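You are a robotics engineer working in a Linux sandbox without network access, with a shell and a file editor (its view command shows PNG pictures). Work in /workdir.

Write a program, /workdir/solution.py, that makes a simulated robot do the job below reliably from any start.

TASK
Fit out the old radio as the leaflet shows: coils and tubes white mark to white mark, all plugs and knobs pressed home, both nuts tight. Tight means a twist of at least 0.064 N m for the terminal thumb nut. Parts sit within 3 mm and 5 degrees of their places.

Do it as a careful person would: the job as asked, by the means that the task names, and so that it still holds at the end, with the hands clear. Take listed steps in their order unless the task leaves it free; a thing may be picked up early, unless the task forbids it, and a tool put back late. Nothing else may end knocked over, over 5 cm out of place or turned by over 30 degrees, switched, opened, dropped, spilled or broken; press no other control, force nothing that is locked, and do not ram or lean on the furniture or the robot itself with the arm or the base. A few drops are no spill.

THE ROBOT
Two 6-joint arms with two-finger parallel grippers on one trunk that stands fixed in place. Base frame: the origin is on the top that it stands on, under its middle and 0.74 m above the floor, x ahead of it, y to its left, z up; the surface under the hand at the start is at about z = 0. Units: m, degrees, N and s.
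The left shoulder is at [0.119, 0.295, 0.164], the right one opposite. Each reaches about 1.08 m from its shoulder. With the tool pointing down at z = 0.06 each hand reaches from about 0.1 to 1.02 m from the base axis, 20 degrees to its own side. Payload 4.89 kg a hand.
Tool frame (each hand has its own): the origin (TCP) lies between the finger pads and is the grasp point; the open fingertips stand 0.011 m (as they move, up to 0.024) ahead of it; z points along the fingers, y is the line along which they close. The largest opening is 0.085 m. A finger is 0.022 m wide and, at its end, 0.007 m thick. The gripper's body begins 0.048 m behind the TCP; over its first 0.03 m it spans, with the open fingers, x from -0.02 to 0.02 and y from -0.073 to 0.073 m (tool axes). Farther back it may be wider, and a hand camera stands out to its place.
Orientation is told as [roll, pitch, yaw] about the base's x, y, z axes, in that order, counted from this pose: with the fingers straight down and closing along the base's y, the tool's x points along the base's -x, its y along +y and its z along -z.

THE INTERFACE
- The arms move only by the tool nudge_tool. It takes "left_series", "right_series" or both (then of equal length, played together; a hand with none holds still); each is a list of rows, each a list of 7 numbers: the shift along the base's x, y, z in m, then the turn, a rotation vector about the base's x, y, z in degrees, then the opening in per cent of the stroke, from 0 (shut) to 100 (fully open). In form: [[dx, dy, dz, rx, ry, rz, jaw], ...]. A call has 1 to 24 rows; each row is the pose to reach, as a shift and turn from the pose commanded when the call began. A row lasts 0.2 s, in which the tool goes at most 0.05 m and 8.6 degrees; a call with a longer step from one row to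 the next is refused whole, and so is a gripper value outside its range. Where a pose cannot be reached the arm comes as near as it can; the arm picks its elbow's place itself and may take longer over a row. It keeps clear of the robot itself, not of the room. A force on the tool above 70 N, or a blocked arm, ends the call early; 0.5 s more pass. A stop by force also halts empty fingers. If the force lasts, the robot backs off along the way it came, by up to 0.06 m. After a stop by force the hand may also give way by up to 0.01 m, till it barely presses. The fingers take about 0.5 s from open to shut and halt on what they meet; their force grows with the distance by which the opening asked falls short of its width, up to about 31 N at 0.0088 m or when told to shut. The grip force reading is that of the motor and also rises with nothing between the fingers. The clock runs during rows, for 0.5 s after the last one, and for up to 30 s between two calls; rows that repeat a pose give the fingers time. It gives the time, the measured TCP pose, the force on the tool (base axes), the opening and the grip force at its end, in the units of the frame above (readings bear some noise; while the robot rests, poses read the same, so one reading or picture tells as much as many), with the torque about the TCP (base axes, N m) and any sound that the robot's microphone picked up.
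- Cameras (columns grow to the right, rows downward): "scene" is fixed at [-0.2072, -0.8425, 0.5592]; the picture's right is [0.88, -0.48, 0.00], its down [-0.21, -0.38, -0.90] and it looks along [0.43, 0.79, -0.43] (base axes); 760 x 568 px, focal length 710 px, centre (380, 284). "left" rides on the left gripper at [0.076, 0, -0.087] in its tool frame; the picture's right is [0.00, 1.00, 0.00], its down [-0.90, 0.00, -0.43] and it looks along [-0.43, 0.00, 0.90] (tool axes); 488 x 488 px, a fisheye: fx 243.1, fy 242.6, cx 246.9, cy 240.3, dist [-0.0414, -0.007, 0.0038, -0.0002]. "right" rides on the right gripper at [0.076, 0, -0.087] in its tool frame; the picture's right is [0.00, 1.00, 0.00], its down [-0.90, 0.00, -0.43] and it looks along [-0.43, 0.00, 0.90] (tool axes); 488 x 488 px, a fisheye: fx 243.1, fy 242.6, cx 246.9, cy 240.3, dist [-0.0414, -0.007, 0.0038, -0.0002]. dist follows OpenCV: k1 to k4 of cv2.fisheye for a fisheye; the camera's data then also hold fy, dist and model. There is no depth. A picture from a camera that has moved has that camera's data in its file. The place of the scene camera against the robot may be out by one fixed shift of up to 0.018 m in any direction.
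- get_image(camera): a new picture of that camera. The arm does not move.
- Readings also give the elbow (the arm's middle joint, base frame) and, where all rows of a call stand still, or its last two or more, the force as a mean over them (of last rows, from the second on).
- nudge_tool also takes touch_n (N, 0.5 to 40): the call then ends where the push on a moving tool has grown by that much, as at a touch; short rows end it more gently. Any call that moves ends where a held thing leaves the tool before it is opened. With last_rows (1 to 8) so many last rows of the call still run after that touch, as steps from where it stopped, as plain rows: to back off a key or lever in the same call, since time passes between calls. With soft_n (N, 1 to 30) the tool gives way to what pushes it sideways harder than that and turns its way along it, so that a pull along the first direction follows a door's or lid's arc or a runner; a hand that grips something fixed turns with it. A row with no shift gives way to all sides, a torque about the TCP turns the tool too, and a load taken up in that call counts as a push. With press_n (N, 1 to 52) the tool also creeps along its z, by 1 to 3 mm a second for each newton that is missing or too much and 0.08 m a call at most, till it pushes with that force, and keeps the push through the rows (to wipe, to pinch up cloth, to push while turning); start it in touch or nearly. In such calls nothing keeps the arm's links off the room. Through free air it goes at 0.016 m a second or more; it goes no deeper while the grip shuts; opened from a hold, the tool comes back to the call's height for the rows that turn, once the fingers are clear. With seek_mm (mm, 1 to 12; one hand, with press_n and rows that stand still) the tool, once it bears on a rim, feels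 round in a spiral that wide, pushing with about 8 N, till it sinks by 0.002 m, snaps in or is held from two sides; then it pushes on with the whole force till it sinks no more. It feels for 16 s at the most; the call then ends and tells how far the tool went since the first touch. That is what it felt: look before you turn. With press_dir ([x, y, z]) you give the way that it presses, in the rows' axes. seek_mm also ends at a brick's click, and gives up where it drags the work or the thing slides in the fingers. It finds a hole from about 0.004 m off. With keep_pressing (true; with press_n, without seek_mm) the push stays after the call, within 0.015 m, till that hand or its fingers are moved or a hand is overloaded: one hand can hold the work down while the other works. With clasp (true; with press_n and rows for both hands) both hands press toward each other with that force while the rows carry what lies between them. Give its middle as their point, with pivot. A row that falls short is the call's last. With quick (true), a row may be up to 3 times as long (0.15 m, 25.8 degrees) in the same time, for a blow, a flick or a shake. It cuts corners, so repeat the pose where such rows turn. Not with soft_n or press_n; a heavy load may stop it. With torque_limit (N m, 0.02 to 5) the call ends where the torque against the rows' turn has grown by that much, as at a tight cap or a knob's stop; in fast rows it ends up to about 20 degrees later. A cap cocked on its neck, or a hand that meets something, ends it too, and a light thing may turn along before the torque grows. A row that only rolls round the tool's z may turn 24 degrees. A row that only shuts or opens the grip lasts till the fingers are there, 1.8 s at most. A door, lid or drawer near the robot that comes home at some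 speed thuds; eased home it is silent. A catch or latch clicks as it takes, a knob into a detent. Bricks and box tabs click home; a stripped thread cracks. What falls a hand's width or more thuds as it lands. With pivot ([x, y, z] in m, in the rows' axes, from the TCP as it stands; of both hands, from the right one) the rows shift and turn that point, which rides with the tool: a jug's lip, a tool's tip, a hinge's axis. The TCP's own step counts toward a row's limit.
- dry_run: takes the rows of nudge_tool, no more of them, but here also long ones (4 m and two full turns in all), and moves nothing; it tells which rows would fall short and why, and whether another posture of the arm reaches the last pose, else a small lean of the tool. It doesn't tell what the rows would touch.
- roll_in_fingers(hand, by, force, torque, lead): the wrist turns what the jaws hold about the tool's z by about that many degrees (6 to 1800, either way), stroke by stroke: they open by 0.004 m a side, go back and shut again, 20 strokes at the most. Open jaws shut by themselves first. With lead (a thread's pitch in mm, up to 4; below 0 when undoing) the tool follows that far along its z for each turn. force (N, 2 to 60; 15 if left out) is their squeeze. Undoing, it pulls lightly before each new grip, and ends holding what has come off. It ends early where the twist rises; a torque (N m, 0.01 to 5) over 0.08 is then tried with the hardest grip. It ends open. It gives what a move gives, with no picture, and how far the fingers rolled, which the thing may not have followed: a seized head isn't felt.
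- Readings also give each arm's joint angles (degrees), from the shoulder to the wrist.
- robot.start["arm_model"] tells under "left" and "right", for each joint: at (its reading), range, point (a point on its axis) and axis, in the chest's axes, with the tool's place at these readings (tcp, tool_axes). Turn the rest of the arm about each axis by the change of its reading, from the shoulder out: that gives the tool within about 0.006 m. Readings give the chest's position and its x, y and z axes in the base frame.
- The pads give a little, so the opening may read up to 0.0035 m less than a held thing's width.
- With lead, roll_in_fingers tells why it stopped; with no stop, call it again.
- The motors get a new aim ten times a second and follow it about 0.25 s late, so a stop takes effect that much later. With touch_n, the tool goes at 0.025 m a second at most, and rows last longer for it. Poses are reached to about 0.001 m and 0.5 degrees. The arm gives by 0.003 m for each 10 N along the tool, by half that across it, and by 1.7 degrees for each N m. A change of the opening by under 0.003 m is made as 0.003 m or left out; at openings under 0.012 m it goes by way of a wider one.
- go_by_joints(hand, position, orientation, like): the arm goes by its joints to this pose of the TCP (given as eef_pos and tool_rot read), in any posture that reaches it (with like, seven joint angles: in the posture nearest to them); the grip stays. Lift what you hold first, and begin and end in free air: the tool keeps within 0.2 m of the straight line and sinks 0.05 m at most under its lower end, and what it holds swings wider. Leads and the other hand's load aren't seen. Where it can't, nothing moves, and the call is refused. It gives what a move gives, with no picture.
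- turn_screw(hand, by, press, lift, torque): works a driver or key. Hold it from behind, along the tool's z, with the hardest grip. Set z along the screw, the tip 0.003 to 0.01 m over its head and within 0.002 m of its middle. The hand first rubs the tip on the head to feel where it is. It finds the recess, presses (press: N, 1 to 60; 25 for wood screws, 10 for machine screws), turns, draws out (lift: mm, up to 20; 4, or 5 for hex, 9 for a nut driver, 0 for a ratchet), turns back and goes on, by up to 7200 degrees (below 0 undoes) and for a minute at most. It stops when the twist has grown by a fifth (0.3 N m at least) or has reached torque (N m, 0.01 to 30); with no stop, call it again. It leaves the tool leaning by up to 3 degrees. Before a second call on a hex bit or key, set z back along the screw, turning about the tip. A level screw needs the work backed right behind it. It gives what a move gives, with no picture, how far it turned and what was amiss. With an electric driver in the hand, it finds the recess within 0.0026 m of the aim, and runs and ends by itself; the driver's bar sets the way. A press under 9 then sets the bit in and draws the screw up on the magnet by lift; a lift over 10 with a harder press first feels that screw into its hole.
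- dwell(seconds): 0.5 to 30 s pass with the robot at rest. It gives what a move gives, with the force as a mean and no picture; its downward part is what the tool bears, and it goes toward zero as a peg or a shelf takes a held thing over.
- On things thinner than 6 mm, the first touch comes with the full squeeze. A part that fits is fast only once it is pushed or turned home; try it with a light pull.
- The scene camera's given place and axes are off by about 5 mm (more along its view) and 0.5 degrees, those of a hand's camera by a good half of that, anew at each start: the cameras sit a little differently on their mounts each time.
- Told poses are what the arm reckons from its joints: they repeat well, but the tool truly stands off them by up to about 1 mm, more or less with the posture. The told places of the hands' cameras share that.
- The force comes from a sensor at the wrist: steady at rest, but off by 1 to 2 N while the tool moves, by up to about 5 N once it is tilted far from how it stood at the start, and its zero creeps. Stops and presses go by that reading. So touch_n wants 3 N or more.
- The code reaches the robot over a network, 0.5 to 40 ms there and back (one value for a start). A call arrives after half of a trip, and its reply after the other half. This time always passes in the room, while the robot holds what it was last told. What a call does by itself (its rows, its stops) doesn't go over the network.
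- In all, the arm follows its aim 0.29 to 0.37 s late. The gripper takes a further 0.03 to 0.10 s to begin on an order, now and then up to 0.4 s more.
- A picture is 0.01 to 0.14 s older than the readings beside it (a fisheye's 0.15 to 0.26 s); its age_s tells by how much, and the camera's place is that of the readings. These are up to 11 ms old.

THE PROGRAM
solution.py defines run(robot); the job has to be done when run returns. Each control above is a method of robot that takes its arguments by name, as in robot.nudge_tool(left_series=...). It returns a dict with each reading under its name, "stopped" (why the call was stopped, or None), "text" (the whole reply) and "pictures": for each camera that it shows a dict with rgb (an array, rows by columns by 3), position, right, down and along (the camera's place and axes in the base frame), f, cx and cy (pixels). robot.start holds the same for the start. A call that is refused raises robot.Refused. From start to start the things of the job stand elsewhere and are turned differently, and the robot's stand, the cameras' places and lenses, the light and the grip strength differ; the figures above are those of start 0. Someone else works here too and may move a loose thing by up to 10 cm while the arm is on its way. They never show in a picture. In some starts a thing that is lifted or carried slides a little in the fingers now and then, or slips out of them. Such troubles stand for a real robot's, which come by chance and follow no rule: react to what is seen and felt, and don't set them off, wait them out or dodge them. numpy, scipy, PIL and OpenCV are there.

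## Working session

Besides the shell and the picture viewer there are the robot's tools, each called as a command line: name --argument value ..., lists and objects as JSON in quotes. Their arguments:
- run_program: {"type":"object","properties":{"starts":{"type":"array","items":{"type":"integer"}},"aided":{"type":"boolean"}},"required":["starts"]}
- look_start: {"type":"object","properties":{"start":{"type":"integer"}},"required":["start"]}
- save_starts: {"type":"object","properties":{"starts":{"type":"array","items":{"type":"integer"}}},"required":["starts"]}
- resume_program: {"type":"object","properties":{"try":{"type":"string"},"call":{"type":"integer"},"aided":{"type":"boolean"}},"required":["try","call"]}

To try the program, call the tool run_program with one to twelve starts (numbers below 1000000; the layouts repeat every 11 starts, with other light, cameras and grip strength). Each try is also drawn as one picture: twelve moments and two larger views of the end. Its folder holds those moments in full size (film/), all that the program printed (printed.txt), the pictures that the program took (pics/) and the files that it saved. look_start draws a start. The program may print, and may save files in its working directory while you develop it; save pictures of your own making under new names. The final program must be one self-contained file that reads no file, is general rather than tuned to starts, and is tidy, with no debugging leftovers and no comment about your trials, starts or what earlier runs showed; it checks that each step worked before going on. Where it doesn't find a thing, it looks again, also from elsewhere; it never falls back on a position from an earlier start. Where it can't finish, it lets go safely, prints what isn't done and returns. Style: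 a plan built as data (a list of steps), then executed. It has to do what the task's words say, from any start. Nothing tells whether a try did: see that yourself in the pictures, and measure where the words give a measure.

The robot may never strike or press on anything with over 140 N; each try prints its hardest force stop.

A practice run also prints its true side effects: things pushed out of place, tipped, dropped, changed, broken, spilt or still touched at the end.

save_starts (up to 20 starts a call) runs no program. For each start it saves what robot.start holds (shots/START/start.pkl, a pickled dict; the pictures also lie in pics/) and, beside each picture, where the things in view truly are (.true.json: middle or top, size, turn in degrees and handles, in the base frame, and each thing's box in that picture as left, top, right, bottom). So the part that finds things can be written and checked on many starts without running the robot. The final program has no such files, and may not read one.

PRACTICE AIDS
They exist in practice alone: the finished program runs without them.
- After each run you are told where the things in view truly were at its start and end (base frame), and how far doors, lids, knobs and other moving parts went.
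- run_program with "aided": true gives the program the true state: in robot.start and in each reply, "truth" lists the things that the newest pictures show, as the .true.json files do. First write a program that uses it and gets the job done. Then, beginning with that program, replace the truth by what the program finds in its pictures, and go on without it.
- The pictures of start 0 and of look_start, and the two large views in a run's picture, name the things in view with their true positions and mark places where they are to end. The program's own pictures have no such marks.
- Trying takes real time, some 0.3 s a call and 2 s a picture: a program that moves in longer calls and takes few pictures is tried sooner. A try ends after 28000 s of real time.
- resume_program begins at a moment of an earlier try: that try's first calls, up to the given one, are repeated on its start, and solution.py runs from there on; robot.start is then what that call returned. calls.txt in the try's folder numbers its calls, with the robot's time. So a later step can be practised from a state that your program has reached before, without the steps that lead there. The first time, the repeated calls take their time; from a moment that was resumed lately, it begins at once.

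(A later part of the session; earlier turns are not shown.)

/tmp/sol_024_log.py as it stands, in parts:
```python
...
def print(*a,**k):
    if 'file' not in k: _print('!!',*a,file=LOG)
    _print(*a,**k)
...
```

run_program --starts '[104,5171,20393,48211,77005,131313,250007,388884,512346,640021,777778,905113]' --aided false

```text
start 104: the program ran to its end; ended at 1308 s after 776 calls; force stops 0; side effects: none; picture: runs/033_start104/film.png
truly, at the start (base frame, m): breadboard radio middle [0.263, -0.09, 0.033], turned -90.0 degrees; green radio coil middle [0.379, 0.36, 0.017], turned -161.0 degrees; red radio coil middle [0.142, 0.162, 0.017], turned 176.0 degrees; detector tube middle [0.11, -0.011, 0.017], turned 168.0 degrees; amplifier tube middle [0.486, 0.171, 0.017], turned 96.0 degrees; amplifier tube middle [0.313, 0.121, 0.017], turned 107.0 degrees; amplifier tube middle [0.223, 0.378, 0.017], turned 2.0 degrees; tuning dial middle [0.238, -0.529, 0.013], turned 101.0 degrees; tuning dial middle [0.338, -0.341, 0.013], turned 58.0 degrees; filament knob middle [0.396, -0.076, 0.013], turned -166.0 degrees; terminal thumb nut middle [0.36, -0.445, 0.006], turned -81.0 degrees; terminal thumb nut middle [0.124, -0.192, 0.006], turned 20.0 degrees; leaflet middle [0.551, -0.136, 0.133], turned -88.0 degrees; tube holder middle [0.283, 0.205, 0.01], turned -90.0 degrees
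truly, at the end (base frame, m): breadboard radio middle [0.263, -0.09, 0.033], turned -90.0 degrees; green radio coil middle [0.315, 0.05, 0.068], turned -90.0 degrees; red radio coil middle [0.315, -0.062, 0.068], turned -90.0 degrees; detector tube middle [0.315, -0.118, 0.081], turned -90.0 degrees; amplifier tube middle [0.315, -0.006, 0.081], turned -90.0 degrees; amplifier tube middle [0.314, -0.23, 0.081], turned -90.0 degrees; amplifier tube middle [0.314, -0.174, 0.081], turned -90.0 degrees; tuning dial middle [0.221, -0.048, 0.066], turned 116.0 degrees; tuning dial middle [0.221, 0.038, 0.066], turned 58.0 degrees; filament knob middle [0.217, -0.13, 0.054], turned -166.0 degrees; terminal thumb nut middle [0.214, -0.19, 0.043], turned -111.0 degrees; terminal thumb nut middle [0.214, -0.24, 0.043], turned 19.0 degrees; leaflet middle [0.551, -0.136, 0.133], turned -88.0 degrees; tube holder middle [0.283, 0.205, 0.01], turned -90.0 degrees
green coil in socket 1: the left hand has lost its hold
The green coil has slipped out of the left hand.
detector tube in socket 4: it does not go on its seat
amplifier tube in socket 5: it does not go on its seat
amplifier tube in socket 6: the fingers did not get it
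The radio is fitted out.

start 5171: the program ran to its end; ended at 1111 s after 611 calls; force stops 0; side effects: none; picture: runs/033_start5171/film.png
truly, at the start (base frame, m): breadboard radio middle [0.312, -0.053, 0.033], turned -12.0 degrees; green radio coil middle [0.48, 0.267, 0.017], turned -160.0 degrees; red radio coil middle [0.206, 0.153, 0.017], turned 2.0 degrees; detector tube middle [0.271, 0.119, 0.017], turned -141.0 degrees; amplifier tube middle [0.103, 0.152, 0.017], turned 108.0 degrees; amplifier tube middle [0.234, 0.38, 0.017], turned -99.0 degrees; amplifier tube middle [0.463, 0.158, 0.017], turned 16.0 degrees; tuning dial middle [0.363, -0.371, 0.013], turned 99.0 degrees; tuning dial middle [0.219, -0.39, 0.013], turned -104.0 degrees; filament knob middle [0.314, -0.237, 0.013], turned 50.0 degrees; terminal thumb nut middle [0.164, -0.263, 0.006], turned 89.0 degrees; terminal thumb nut middle [0.2, -0.204, 0.006], turned -170.0 degrees; leaflet middle [0.628, -0.081, 0.133], turned -91.0 degrees; tube holder middle [0.333, 0.255, 0.01], turned -90.0 degrees
truly, at the end (base frame, m): breadboard radio middle [0.312, -0.053, 0.033], turned -12.0 degrees; green radio coil middle [0.187, 0.028, 0.068], turned -12.0 degrees; red radio coil middle [0.296, 0.004, 0.068], turned -12.0 degrees; detector tube middle [0.351, -0.008, 0.081], turned -12.0 degrees; amplifier tube middle [0.405, -0.02, 0.081], turned -12.0 degrees; amplifier tube middle [0.46, -0.032, 0.081], turned -12.0 degrees; amplifier tube middle [0.241, 0.016, 0.081], turned -12.0 degrees; tuning dial middle [0.178, -0.067, 0.066], turned 100.0 degrees; tuning dial middle [0.262, -0.085, 0.066], turned -132.0 degrees; filament knob middle [0.341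, -0.107, 0.054], turned 36.0 degrees; terminal thumb nut middle [0.449, -0.132, 0.043], turned 100.0 degrees; terminal thumb nut middle [0.4, -0.121, 0.043], turned 42.0 degrees; leaflet middle [0.628, -0.081, 0.133], turned -91.0 degrees; tube holder middle [0.333, 0.255, 0.01], turned -90.0 degrees
tuning dial on shaft 2: the right hand fell short of its aim
The radio is fitted out.

start 20393: the program ran to its end; ended at 1361 s after 785 calls; force stops 0; side effects: none; picture: runs/033_start20393/film.png
truly, at the start (base frame, m): breadboard radio middle [0.311, -0.028, 0.033], turned -91.0 degrees; green radio coil middle [0.127, 0.127, 0.017], turned 122.0 degrees; red radio coil middle [0.518, 0.189, 0.017], turned -22.0 degrees; detector tube middle [0.457, 0.107, 0.017], turned 85.0 degrees; amplifier tube middle [0.433, 0.417, 0.017], turned 124.0 degrees; amplifier tube middle [0.386, 0.426, 0.017], turned -46.0 degrees; amplifier tube middle [0.086, 0.265, 0.017], turned -54.0 degrees; tuning dial middle [0.4, -0.438, 0.013], turned 61.0 degrees; tuning dial middle [0.21, -0.407, 0.013], turned -129.0 degrees; filament knob middle [0.461, -0.197, 0.013], turned -63.0 degrees; terminal thumb nut middle [0.347, -0.352, 0.006], turned -173.0 degrees; terminal thumb nut middle [0.323, -0.284, 0.006], turned 19.0 degrees; leaflet middle [0.622, -0.04, 0.133], turned -90.0 degrees
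truly, at the end (base frame, m): breadboard radio middle [0.311, -0.028, 0.033], turned -91.0 degrees; green radio coil middle [0.364, 0.112, 0.068], turned -91.0 degrees; red radio coil middle [0.363, 0.0, 0.068], turned -91.0 degrees; detector tube middle [0.363, -0.056, 0.081], turned -91.0 degrees; amplifier tube middle [0.362, -0.112, 0.081], turned -91.0 degrees; amplifier tube middle [0.364, 0.056, 0.081], turned -91.0 degrees; amplifier tube middle [0.361, -0.168, 0.081], turned -91.0 degrees; tuning dial middle [0.27, 0.101, 0.066], turned 66.0 degrees; tuning dial middle [0.269, 0.015, 0.066], turned 172.0 degrees; filament knob middle [0.264, -0.067, 0.054], turned -64.0 degrees; terminal thumb nut middle [0.262, -0.127, 0.043], turned -158.0 degrees; terminal thumb nut middle [0.261, -0.177, 0.043], turned 35.0 degrees; leaflet middle [0.622, -0.04, 0.133], turned -90.0 degrees; tube holder middle [0.333, 0.255, 0.01], turned -90.0 degrees
green coil in socket 1: the left hand has lost its hold
The green coil has slipped out of the left hand.
amplifier tube in socket 6: it did not go home
thumb nut on terminal 1: the fingers did not get it
The radio is fitted out.

start 48211: the program ran to its end; ended at 1074 s after 595 calls; force stops 0; side effects: none; picture: runs/033_start48211/film.png
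truly, at the start (base frame, m): breadboard radio middle [0.311, -0.05, 0.033], turned -92.0 degrees; green radio coil middle [0.482, 0.14, 0.017], turned 98.0 degrees; red radio coil middle [0.546, 0.331, 0.017], turned -100.0 degrees; detector tube middle [0.299, 0.407, 0.017], turned -58.0 degrees; amplifier tube middle [0.175, 0.361, 0.017], turned -67.0 degrees; amplifier tube middle [0.083, 0.168, 0.017], turned 95.0 degrees; amplifier tube middle [0.497, 0.243, 0.017], turned 124.0 degrees; tuning dial middle [0.559, -0.321, 0.013], turned -177.0 degrees; tuning dial middle [0.468, -0.162, 0.013], turned -176.0 degrees; filament knob middle [0.099, -0.259, 0.013], turned -124.0 degrees; terminal thumb nut middle [0.445, -0.047, 0.006], turned 10.0 degrees; terminal thumb nut middle [0.326, -0.326, 0.006], turned -23.0 degrees; leaflet middle [0.632, -0.03, 0.133], turned -90.0 degrees; tube holder middle [0.333, 0.255, 0.01], turned -90.0 degrees
truly, at the end (base frame, m): breadboard radio middle [0.31, -0.05, 0.033], turned -92.0 degrees; green radio coil middle [0.368, 0.088, 0.068], turned -92.0 degrees; red radio coil middle [0.363, -0.024, 0.068], turned -92.0 degrees; detector tube middle [0.361, -0.08, 0.081], turned -92.0 degrees; amplifier tube middle [0.359, -0.136, 0.081], turned -92.0 degrees; amplifier tube middle [0.356, -0.192, 0.081], turned -92.0 degrees; amplifier tube middle [0.366, 0.032, 0.081], turned -92.0 degrees; tuning dial middle [0.27, -0.006, 0.066], turned 180.0 degrees; tuning dial middle [0.274, 0.08, 0.066], turned -179.0 degrees; filament knob middle [0.263, -0.088, 0.054], turned -127.0 degrees; terminal thumb nut middle [0.258, -0.148, 0.043], turned 25.0 degrees; terminal thumb nut middle [0.256, -0.198, 0.043], turned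 -12.0 degrees; leaflet middle [0.632, -0.03, 0.133], turned -90.0 degrees; tube holder middle [0.333, 0.255, 0.01], turned -90.0 degrees
The radio is fitted out.

start 77005: the program ran to its end; ended at 1201 s after 665 calls; force stops 0; side effects: none; picture: runs/033_start77005/film.png
truly, at the start (base frame, m): breadboard radio middle [0.263, -0.09, 0.033], turned -90.0 degrees; green radio coil middle [0.379, 0.36, 0.017], turned -161.0 degrees; red radio coil middle [0.142, 0.162, 0.017], turned 176.0 degrees; detector tube middle [0.11, -0.011, 0.017], turned 168.0 degrees; amplifier tube middle [0.486, 0.171, 0.017], turned 96.0 degrees; amplifier tube middle [0.313, 0.121, 0.017], turned 107.0 degrees; amplifier tube middle [0.223, 0.378, 0.017], turned 2.0 degrees; tuning dial middle [0.238, -0.529, 0.013], turned 101.0 degrees; tuning dial middle [0.338, -0.341, 0.013], turned 58.0 degrees; filament knob middle [0.396, -0.076, 0.013], turned -166.0 degrees; terminal thumb nut middle [0.36, -0.445, 0.006], turned -81.0 degrees; terminal thumb nut middle [0.124, -0.192, 0.006], turned 20.0 degrees; leaflet middle [0.551, -0.136, 0.133], turned -88.0 degrees; tube holder middle [0.283, 0.205, 0.01], turned -90.0 degrees
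truly, at the end (base frame, m): breadboard radio middle [0.263, -0.09, 0.033], turned -90.0 degrees; green radio coil middle [0.315, 0.05, 0.068], turned -90.0 degrees; red radio coil middle [0.315, -0.062, 0.068], turned -90.0 degrees; detector tube middle [0.315, -0.118, 0.081], turned -90.0 degrees; amplifier tube middle [0.315, -0.006, 0.081], turned -90.0 degrees; amplifier tube middle [0.315, -0.231, 0.081], turned -90.0 degrees; amplifier tube middle [0.314, -0.174, 0.081], turned -90.0 degrees; tuning dial middle [0.221, -0.048, 0.066], turned 86.0 degrees; tuning dial middle [0.221, 0.038, 0.066], turned 58.0 degrees; filament knob middle [0.216, -0.13, 0.054], turned -167.0 degrees; terminal thumb nut middle [0.214, -0.19, 0.043], turned -111.0 degrees; terminal thumb nut middle [0.214, -0.24, 0.043], turned 18.0 degrees; leaflet middle [0.551, -0.136, 0.133], turned -88.0 degrees; tube holder middle [0.283, 0.205, 0.01], turned -90.0 degrees
amplifier tube in socket 6: the fingers did not get it
amplifier tube in socket 6: it is no longer where it was seen
The radio is fitted out.

start 131313: the program ran to its end; ended at 1036 s after 586 calls; force stops 0; side effects: none; picture: runs/033_start131313/film.png
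truly, at the start (base frame, m): breadboard radio middle [0.288, 0.026, 0.033], turned -88.0 degrees; green radio coil middle [0.136, 0.286, 0.017], turned 155.0 degrees; red radio coil middle [0.429, 0.171, 0.017], turned 152.0 degrees; detector tube middle [0.428, 0.067, 0.017], turned 169.0 degrees; amplifier tube middle [0.344, 0.476, 0.017], turned 119.0 degrees; amplifier tube middle [0.485, 0.402, 0.017], turned -39.0 degrees; amplifier tube middle [0.444, 0.284, 0.017], turned -41.0 degrees; tuning dial middle [0.234, -0.389, 0.013], turned -70.0 degrees; tuning dial middle [0.407, -0.354, 0.013], turned 8.0 degrees; filament knob middle [0.474, -0.23, 0.013], turned 29.0 degrees; terminal thumb nut middle [0.486, -0.06, 0.006], turned 106.0 degrees; terminal thumb nut middle [0.395, -0.201, 0.006], turned 85.0 degrees; leaflet middle [0.62, 0.066, 0.133], turned -89.0 degrees; tube holder middle [0.333, 0.355, 0.01], turned -90.0 degrees
truly, at the end (base frame, m): breadboard radio middle [0.287, 0.026, 0.033], turned -88.0 degrees; green radio coil middle [0.335, 0.168, 0.068], turned -88.0 degrees; red radio coil middle [0.338, 0.056, 0.068], turned -88.0 degrees; detector tube middle [0.34, 0.0, 0.081], turned -88.0 degrees; amplifier tube middle [0.343, -0.112, 0.081], turned -88.0 degrees; amplifier tube middle [0.342, -0.056, 0.081], turned -88.0 degrees; amplifier tube middle [0.336, 0.112, 0.081], turned -88.0 degrees; tuning dial middle [0.244, 0.067, 0.066], turned -71.0 degrees; tuning dial middle [0.241, 0.153, 0.066], turned 9.0 degrees; filament knob middle [0.242, -0.015, 0.054], turned 31.0 degrees; terminal thumb nut middle [0.242, -0.075, 0.043], turned -142.0 degrees; terminal thumb nut middle [0.244, -0.125, 0.043], turned 32.0 degrees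; leaflet middle [0.62, 0.066, 0.133], turned -89.0 degrees; tube holder middle [0.333, 0.355, 0.01], turned -90.0 degrees
The radio is fitted out.

start 250007: the program ran to its end; ended at 1143 s after 629 calls; force stops 0; side effects: none; picture: runs/033_start250007/film.png
truly, at the start (base frame, m): breadboard radio middle [0.311, -0.028, 0.033], turned -91.0 degrees; green radio coil middle [0.127, 0.127, 0.017], turned 122.0 degrees; red radio coil middle [0.518, 0.189, 0.017], turned -22.0 degrees; detector tube middle [0.457, 0.107, 0.017], turned 85.0 degrees; amplifier tube middle [0.433, 0.417, 0.017], turned 124.0 degrees; amplifier tube middle [0.386, 0.426, 0.017], turned -46.0 degrees; amplifier tube middle [0.086, 0.265, 0.017], turned -54.0 degrees; tuning dial middle [0.4, -0.438, 0.013], turned 61.0 degrees; tuning dial middle [0.21, -0.407, 0.013], turned -129.0 degrees; filament knob middle [0.461, -0.197, 0.013], turned -63.0 degrees; terminal thumb nut middle [0.347, -0.352, 0.006], turned -173.0 degrees; terminal thumb nut middle [0.323, -0.284, 0.006], turned 19.0 degrees; leaflet middle [0.622, -0.04, 0.133], turned -90.0 degrees; tube holder middle [0.333, 0.255, 0.01], turned -90.0 degrees
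truly, at the end (base frame, m): breadboard radio middle [0.311, -0.028, 0.033], turned -91.0 degrees; green radio coil middle [0.364, 0.112, 0.068], turned -91.0 degrees; red radio coil middle [0.363, 0.0, 0.068], turned -91.0 degrees; detector tube middle [0.362, -0.056, 0.081], turned -91.0 degrees; amplifier tube middle [0.361, -0.112, 0.081], turned -91.0 degrees; amplifier tube middle [0.364, 0.056, 0.081], turned -91.0 degrees; amplifier tube middle [0.361, -0.168, 0.081], turned -91.0 degrees; tuning dial middle [0.27, 0.101, 0.066], turned 60.0 degrees; tuning dial middle [0.269, 0.015, 0.066], turned 170.0 degrees; filament knob middle [0.264, -0.067, 0.054], turned -64.0 degrees; terminal thumb nut middle [0.26, -0.177, 0.043], turned 157.0 degrees; terminal thumb nut middle [0.261, -0.127, 0.043], turned 17.0 degrees; leaflet middle [0.622, -0.04, 0.133], turned -90.0 degrees; tube holder middle [0.333, 0.255, 0.01], turned -90.0 degrees
The radio is fitted out.

start 388884: the program ran to its end; ended at 1146 s after 641 calls; force stops 0; side effects: none; picture: runs/033_start388884/film.png
truly, at the start (base frame, m): breadboard radio middle [0.312, -0.053, 0.033], turned -12.0 degrees; green radio coil middle [0.48, 0.266, 0.017], turned -160.0 degrees; red radio coil middle [0.206, 0.153, 0.017], turned 2.0 degrees; detector tube middle [0.271, 0.119, 0.017], turned -141.0 degrees; amplifier tube middle [0.103, 0.152, 0.017], turned 108.0 degrees; amplifier tube middle [0.234, 0.38, 0.017], turned -99.0 degrees; amplifier tube middle [0.463, 0.158, 0.017], turned 16.0 degrees; tuning dial middle [0.363, -0.371, 0.013], turned 99.0 degrees; tuning dial middle [0.219, -0.39, 0.013], turned -104.0 degrees; filament knob middle [0.314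, -0.238, 0.013], turned 50.0 degrees; terminal thumb nut middle [0.164, -0.263, 0.006], turned 89.0 degrees; terminal thumb nut middle [0.2, -0.204, 0.006], turned -170.0 degrees; leaflet middle [0.628, -0.081, 0.133], turned -91.0 degrees; tube holder middle [0.333, 0.255, 0.01], turned -90.0 degrees
truly, at the end (base frame, m): breadboard radio middle [0.312, -0.053, 0.033], turned -12.0 degrees; green radio coil middle [0.187, 0.028, 0.068], turned -12.0 degrees; red radio coil middle [0.296, 0.004, 0.068], turned -12.0 degrees; detector tube middle [0.351, -0.008, 0.081], turned -12.0 degrees; amplifier tube middle [0.405, -0.02, 0.081], turned -12.0 degrees; amplifier tube middle [0.46, -0.032, 0.081], turned -12.0 degrees; amplifier tube middle [0.241, 0.016, 0.081], turned -12.0 degrees; tuning dial middle [0.178, -0.067, 0.066], turned 101.0 degrees; tuning dial middle [0.262, -0.085, 0.066], turned -102.0 degrees; filament knob middle [0.342, -0.106, 0.054], turned 49.0 degrees; terminal thumb nut middle [0.449, -0.132, 0.043], turned 101.0 degrees; terminal thumb nut middle [0.4, -0.121, 0.043], turned -142.0 degrees; leaflet middle [0.628, -0.081, 0.133], turned -91.0 degrees; tube holder middle [0.333, 0.255, 0.01], turned -90.0 degrees
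tuning dial on shaft 2: the right hand fell short of its aim
tuning dial on shaft 2: the right hand fell short of its aim
thumb nut on terminal 1: the right hand has lost its hold
The thumb nut has slipped out of the right hand.
The radio is fitted out.

start 512346: the program ran to its end; ended at 1097 s after 663 calls; force stops 0; side effects: none; picture: runs/033_start512346/film.png
truly, at the start (base frame, m): breadboard radio middle [0.311, -0.028, 0.033], turned -91.0 degrees; green radio coil middle [0.127, 0.127, 0.017], turned 122.0 degrees; red radio coil middle [0.518, 0.189, 0.017], turned -22.0 degrees; detector tube middle [0.457, 0.107, 0.017], turned 85.0 degrees; amplifier tube middle [0.433, 0.417, 0.017], turned 124.0 degrees; amplifier tube middle [0.386, 0.426, 0.017], turned -46.0 degrees; amplifier tube middle [0.086, 0.265, 0.017], turned -54.0 degrees; tuning dial middle [0.4, -0.438, 0.013], turned 61.0 degrees; tuning dial middle [0.21, -0.407, 0.013], turned -129.0 degrees; filament knob middle [0.461, -0.197, 0.013], turned -63.0 degrees; terminal thumb nut middle [0.347, -0.352, 0.006], turned -173.0 degrees; terminal thumb nut middle [0.323, -0.284, 0.006], turned 19.0 degrees; leaflet middle [0.622, -0.04, 0.133], turned -90.0 degrees; tube holder middle [0.333, 0.255, 0.01], turned -90.0 degrees
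truly, at the end (base frame, m): breadboard radio middle [0.311, -0.028, 0.033], turned -91.0 degrees; green radio coil middle [0.365, 0.112, 0.068], turned -91.0 degrees; red radio coil middle [0.363, 0.0, 0.068], turned -91.0 degrees; detector tube middle [0.362, -0.056, 0.081], turned -91.0 degrees; amplifier tube middle [0.361, -0.169, 0.081], turned -91.0 degrees; amplifier tube middle [0.361, -0.113, 0.081], turned -91.0 degrees; amplifier tube middle [0.364, 0.055, 0.081], turned -91.0 degrees; tuning dial middle [0.27, 0.101, 0.066], turned 60.0 degrees; tuning dial middle [0.269, 0.015, 0.066], turned -133.0 degrees; filament knob middle [0.264, -0.067, 0.054], turned -64.0 degrees; terminal thumb nut middle [0.261, -0.177, 0.043], turned -168.0 degrees; terminal thumb nut middle [0.261, -0.127, 0.043], turned 17.0 degrees; leaflet middle [0.622, -0.04, 0.133], turned -90.0 degrees; tube holder middle [0.333, 0.255, 0.01], turned -90.0 degrees
thumb nut on terminal 2: the fingers did not get it
The radio is fitted out.

start 640021: the program ran to its end; ended at 1100 s after 606 calls; force stops 0; side effects: none; picture: runs/033_start640021/film.png
truly, at the start (base frame, m): breadboard radio middle [0.278, -0.077, 0.033], turned -29.0 degrees; green radio coil middle [0.451, 0.187, 0.017], turned -23.0 degrees; red radio coil middle [0.179, 0.271, 0.017], turned 29.0 degrees; detector tube middle [0.318, 0.153, 0.021], turned -131.0 degrees; amplifier tube middle [0.243, 0.361, 0.017], turned -66.0 degrees; amplifier tube middle [0.462, 0.403, 0.017], turned 45.0 degrees; amplifier tube middle [0.194, 0.14, 0.017], turned 141.0 degrees; tuning dial middle [0.359, -0.348, 0.013], turned -90.0 degrees; tuning dial middle [0.172, -0.344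, 0.013], turned -126.0 degrees; filament knob middle [0.265, -0.523, 0.013], turned 130.0 degrees; terminal thumb nut middle [0.562, -0.356, 0.006], turned -19.0 degrees; terminal thumb nut middle [0.449, -0.377, 0.006], turned -174.0 degrees; leaflet middle [0.626, 0.067, 0.133], turned -91.0 degrees; large clock wheel middle [0.333, -0.754, 0.028], turned -90.0 degrees; tube holder middle [0.333, 0.255, 0.01], turned -90.0 degrees
truly, at the end (base frame, m): breadboard radio middle [0.277, -0.078, 0.033], turned -30.0 degrees; green radio coil middle [0.181, 0.036, 0.068], turned -30.0 degrees; red radio coil middle [0.278, -0.019, 0.068], turned -30.0 degrees; detector tube middle [0.327, -0.046, 0.081], turned -30.0 degrees; amplifier tube middle [0.424, -0.102, 0.081], turned -30.0 degrees; amplifier tube middle [0.229, 0.009, 0.081], turned -30.0 degrees; amplifier tube middle [0.375, -0.074, 0.081], turned -30.0 degrees; tuning dial middle [0.145, -0.051, 0.066], turned -89.0 degrees; tuning dial middle [0.219, -0.094, 0.066], turned -128.0 degrees; filament knob middle [0.289, -0.138, 0.054], turned 102.0 degrees; terminal thumb nut middle [0.384, -0.194, 0.043], turned -5.0 degrees; terminal thumb nut middle [0.34, -0.169, 0.043], turned -172.0 degrees; leaflet middle [0.626, 0.067, 0.133], turned -91.0 degrees; tube holder middle [0.333, 0.255, 0.01], turned -90.0 degrees
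The radio is fitted out.

start 777778: the program ran to its end; ended at 1043 s after 618 calls; force stops 0; side effects: none; picture: runs/033_start777778/film.png
truly, at the start (base frame, m): breadboard radio middle [0.312, -0.053, 0.033], turned -12.0 degrees; green radio coil middle [0.48, 0.266, 0.017], turned -160.0 degrees; red radio coil middle [0.206, 0.153, 0.017], turned 2.0 degrees; detector tube middle [0.271, 0.119, 0.017], turned -141.0 degrees; amplifier tube middle [0.103, 0.152, 0.017], turned 108.0 degrees; amplifier tube middle [0.234, 0.38, 0.017], turned -99.0 degrees; amplifier tube middle [0.463, 0.158, 0.017], turned 16.0 degrees; tuning dial middle [0.363, -0.371, 0.013], turned 99.0 degrees; tuning dial middle [0.219, -0.39, 0.013], turned -104.0 degrees; filament knob middle [0.314, -0.238, 0.013], turned 50.0 degrees; terminal thumb nut middle [0.164, -0.263, 0.006], turned 89.0 degrees; terminal thumb nut middle [0.2, -0.204, 0.006], turned -170.0 degrees; leaflet middle [0.628, -0.081, 0.133], turned -91.0 degrees; tube holder middle [0.333, 0.255, 0.01], turned -90.0 degrees
truly, at the end (base frame, m): breadboard radio middle [0.312, -0.053, 0.033], turned -12.0 degrees; green radio coil middle [0.186, 0.028, 0.068], turned -12.0 degrees; red radio coil middle [0.296, 0.003, 0.068], turned -12.0 degrees; detector tube middle [0.351, -0.008, 0.081], turned -12.0 degrees; amplifier tube middle [0.405, -0.02, 0.081], turned -12.0 degrees; amplifier tube middle [0.46, -0.032, 0.081], turned -12.0 degrees; amplifier tube middle [0.241, 0.015, 0.081], turned -12.0 degrees; tuning dial middle [0.178, -0.067, 0.066], turned 100.0 degrees; tuning dial middle [0.262, -0.085, 0.066], turned -102.0 degrees; filament knob middle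 [0.341, -0.107, 0.054], turned 50.0 degrees; terminal thumb nut middle [0.448, -0.132, 0.043], turned 98.0 degrees; terminal thumb nut middle [0.4, -0.122, 0.043], turned -168.0 degrees; leaflet middle [0.628, -0.081, 0.133], turned -91.0 degrees; tube holder middle [0.333, 0.255, 0.01], turned -90.0 degrees
tuning dial on shaft 2: the right hand fell short of its aim
tuning dial on shaft 2: the right hand fell short of its aim
The radio is fitted out.

start 905113: the program ran to its end; ended at 1039 s after 601 calls; force stops 0; side effects: none; picture: runs/033_start905113/film.png
truly, at the start (base frame, m): breadboard radio middle [0.221, -0.039, 0.033], turned 79.0 degrees; green radio coil middle [0.504, 0.275, 0.017], turned 39.0 degrees; red radio coil middle [0.44, -0.008, 0.017], turned -123.0 degrees; detector tube middle [0.116, 0.274, 0.017], turned 111.0 degrees; amplifier tube middle [0.468, 0.184, 0.017], turned -69.0 degrees; amplifier tube middle [0.433, 0.099, 0.017], turned 117.0 degrees; amplifier tube middle [0.241, 0.393, 0.017], turned 129.0 degrees; tuning dial middle [0.306, -0.38, 0.013], turned 61.0 degrees; tuning dial middle [0.424, -0.431, 0.013], turned -55.0 degrees; filament knob middle [0.437, -0.177, 0.013], turned 166.0 degrees; terminal thumb nut middle [0.375, -0.221, 0.006], turned 6.0 degrees; terminal thumb nut middle [0.407, -0.282, 0.006], turned 79.0 degrees; leaflet middle [0.622, -0.04, 0.133], turned -90.0 degrees; tube holder middle [0.333, 0.255, 0.01], turned -90.0 degrees
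truly, at the end (base frame, m): breadboard radio middle [0.221, -0.039, 0.033], turned 79.0 degrees; green radio coil middle [0.143, -0.166, 0.068], turned 79.0 degrees; red radio coil middle [0.165, -0.056, 0.068], turned 79.0 degrees; detector tube middle [0.175, -0.001, 0.081], turned 79.0 degrees; amplifier tube middle [0.186, 0.054, 0.081], turned 79.0 degrees; amplifier tube middle [0.154, -0.112, 0.081], turned 79.0 degrees; amplifier tube middle [0.197, 0.109, 0.081], turned 79.0 degrees; tuning dial middle [0.238, -0.172, 0.066], turned 65.0 degrees; tuning dial middle [0.254, -0.088, 0.066], turned -56.0 degrees; filament knob middle [0.274, -0.008, 0.054], turned 171.0 degrees; terminal thumb nut middle [0.287, 0.05, 0.043], turned -46.0 degrees; terminal thumb nut middle [0.297, 0.099, 0.043], turned 85.0 degrees; leaflet middle [0.622, -0.04, 0.133], turned -90.0 degrees; tube holder middle [0.333, 0.255, 0.01], turned -90.0 degrees
red coil in socket 3: it does not lie in the fingers as it should
The radio is fitted out.
```

```bash
cd /workdir; md5sum solution.py runs/033_start20393/solution.py; ls runs/033_start20393/film; awk '{ if ($2>640 && $2<900) { d=$2-p; if (d>6 || $4=="get_image") printf "%s:%s%s ", $1, $2, ($4=="get_image"?"I":"(" d ")") } p=$2 }' runs/033_start20393/calls.txt; echo; ls runs/033_start20393/pics | grep png | awk -F_ '$1>440 && $1<620' | tr '\n' ' '
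```

```text
3f574dab533c9fb5068a50cbd86843d9  solution.py
3f574dab533c9fb5068a50cbd86843d9  runs/033_start20393/solution.py
00_0s.png
01_44s.png
02_88s.png
03_139s.png
04_194s.png
05_272s.png
06_423s.png
07_584s.png
08_760s.png
09_891s.png
10_1138s.png
11_1361s.png
486:640.5I 489:643.0I 492:645.4I 495:647.9I 498:650.5I 501:653.5I 504:656.0I 511:665.0I 518:680.2(6.2) 557:737.8I 560:740.1I 563:742.6I 566:745.1I 569:747.4I 572:749.9I 575:752.8I 578:755.3I 585:764.1I 597:780.8I 609:798.3I 621:816.9I 639:846.3I 649:859.8I 654:876.0(11) 663:887.9I 
447_left.png 449_right.png 459_left.png 463_left.png 466_left.png 469_left.png 472_left.png 475_left.png 478_left.png 481_left.png 487_right.png 503_right.png 516_right.png 518_left.png 528_right.png 531_right.png 534_right.png 537_right.png 541_right.png 544_right.png 547_right.png 550_right.png 557_left.png 605_right.png 608_right.png 611_right.png 614_right.png 617_right.png 
```

```bash
cd /workdir; sed -n 511,556p runs/033_start20393/calls.txt | awk '{printf "%s:%s%s ", $1,$2,substr($4,1,1)}'; echo; python3 - <<'E'
import cv2,numpy as np
d='/workdir/runs/033_start20393/pics/'
ims=[cv2.imread(d+n+'.png')[60:420,64:424] for n in ('478_left','481_left','487_right','528_right','531_right','557_left')]
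for i,n in zip(ims,('478','481','487','528','531','557')): cv2.putText(i,n,(5,20),0,0.7,(0,255,255),2)
cv2.imwrite('/tmp/s20393.png',np.vstack([np.hstack(ims[:3]),np.hstack(ims[3:])]))
E
```

```text
511:665.0g 512:666.2n 513:667.2n 514:668.1n 515:669.9n 516:673.0n 517:674.0n 518:680.2n 519:681.1n 520:684.2n 521:685.2n 522:688.3n 523:689.2n 524:691.1n 525:692.0n 526:693.9n 527:695.4n 528:695.5d 529:696.8n 530:698.5n 531:699.4n 532:700.4n 533:701.3n 534:702.9n 535:706.1n 536:707.0n 537:710.1n 538:711.0n 539:714.1n 540:715.1n 541:716.2n 542:717.9n 543:718.0d 544:719.3n 545:720.2n 546:721.1n 547:722.0n 548:724.5n 549:726.1n 550:729.0n 551:729.2d 552:732.3n 553:732.4d 554:735.3n 555:736.8n 556:737.7n 
```

View /tmp/s20393.png

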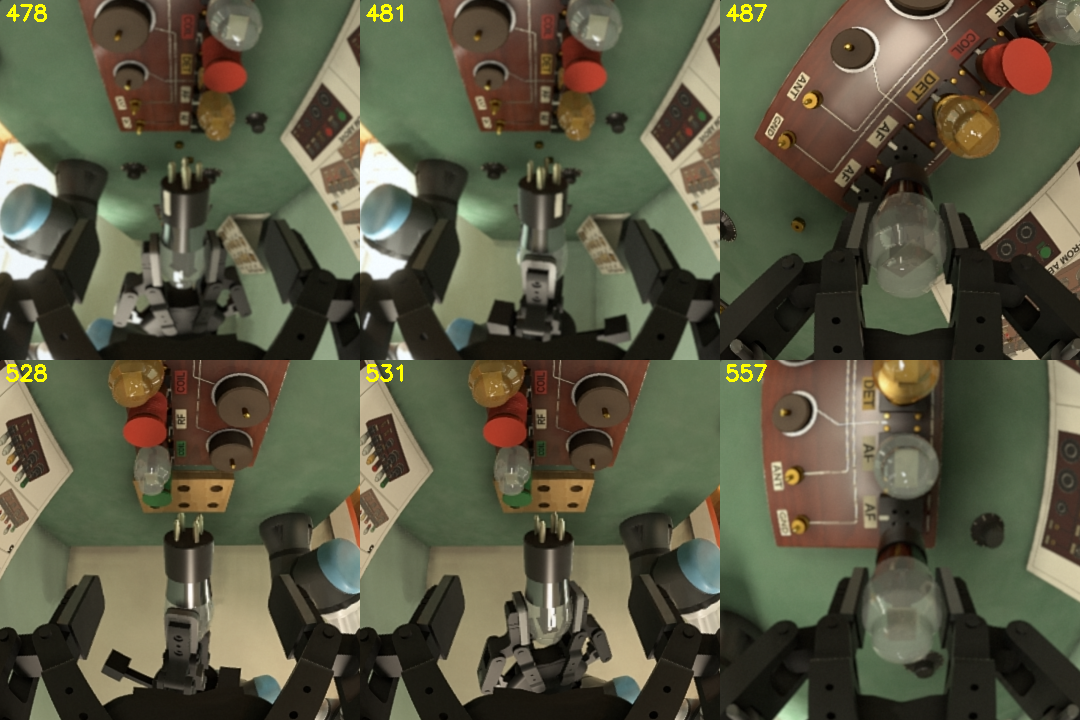

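```bash
cd /workdir; md5sum solution.py; python3 -m py_compile solution.py && echo compiles; grep -n "^import\|^from" solution.py; grep -n -i "open(\|pickle\|truth\|debug\|trial\|TODO\|earlier run\|start [0-9]" solution.py; grep -c "print(" solution.py; awk 'length>120' solution.py | wc -l; grep -l "slipped out" runs/03[23]_start*/printed.txt
```

```text
3f574dab533c9fb5068a50cbd86843d9  solution.py
compiles
8:import copy
9:import itertools
10:import re
11:from dataclasses import dataclass, replace
12:from functools import cached_property
14:import cv2
15:import numpy as np
16:from scipy import ndimage
17:from scipy.spatial.transform import Rotation
5
0
runs/032_start112/printed.txt
runs/032_start114/printed.txt
runs/033_start104/printed.txt
runs/033_start20393/printed.txt
runs/033_start388884/printed.txt
```

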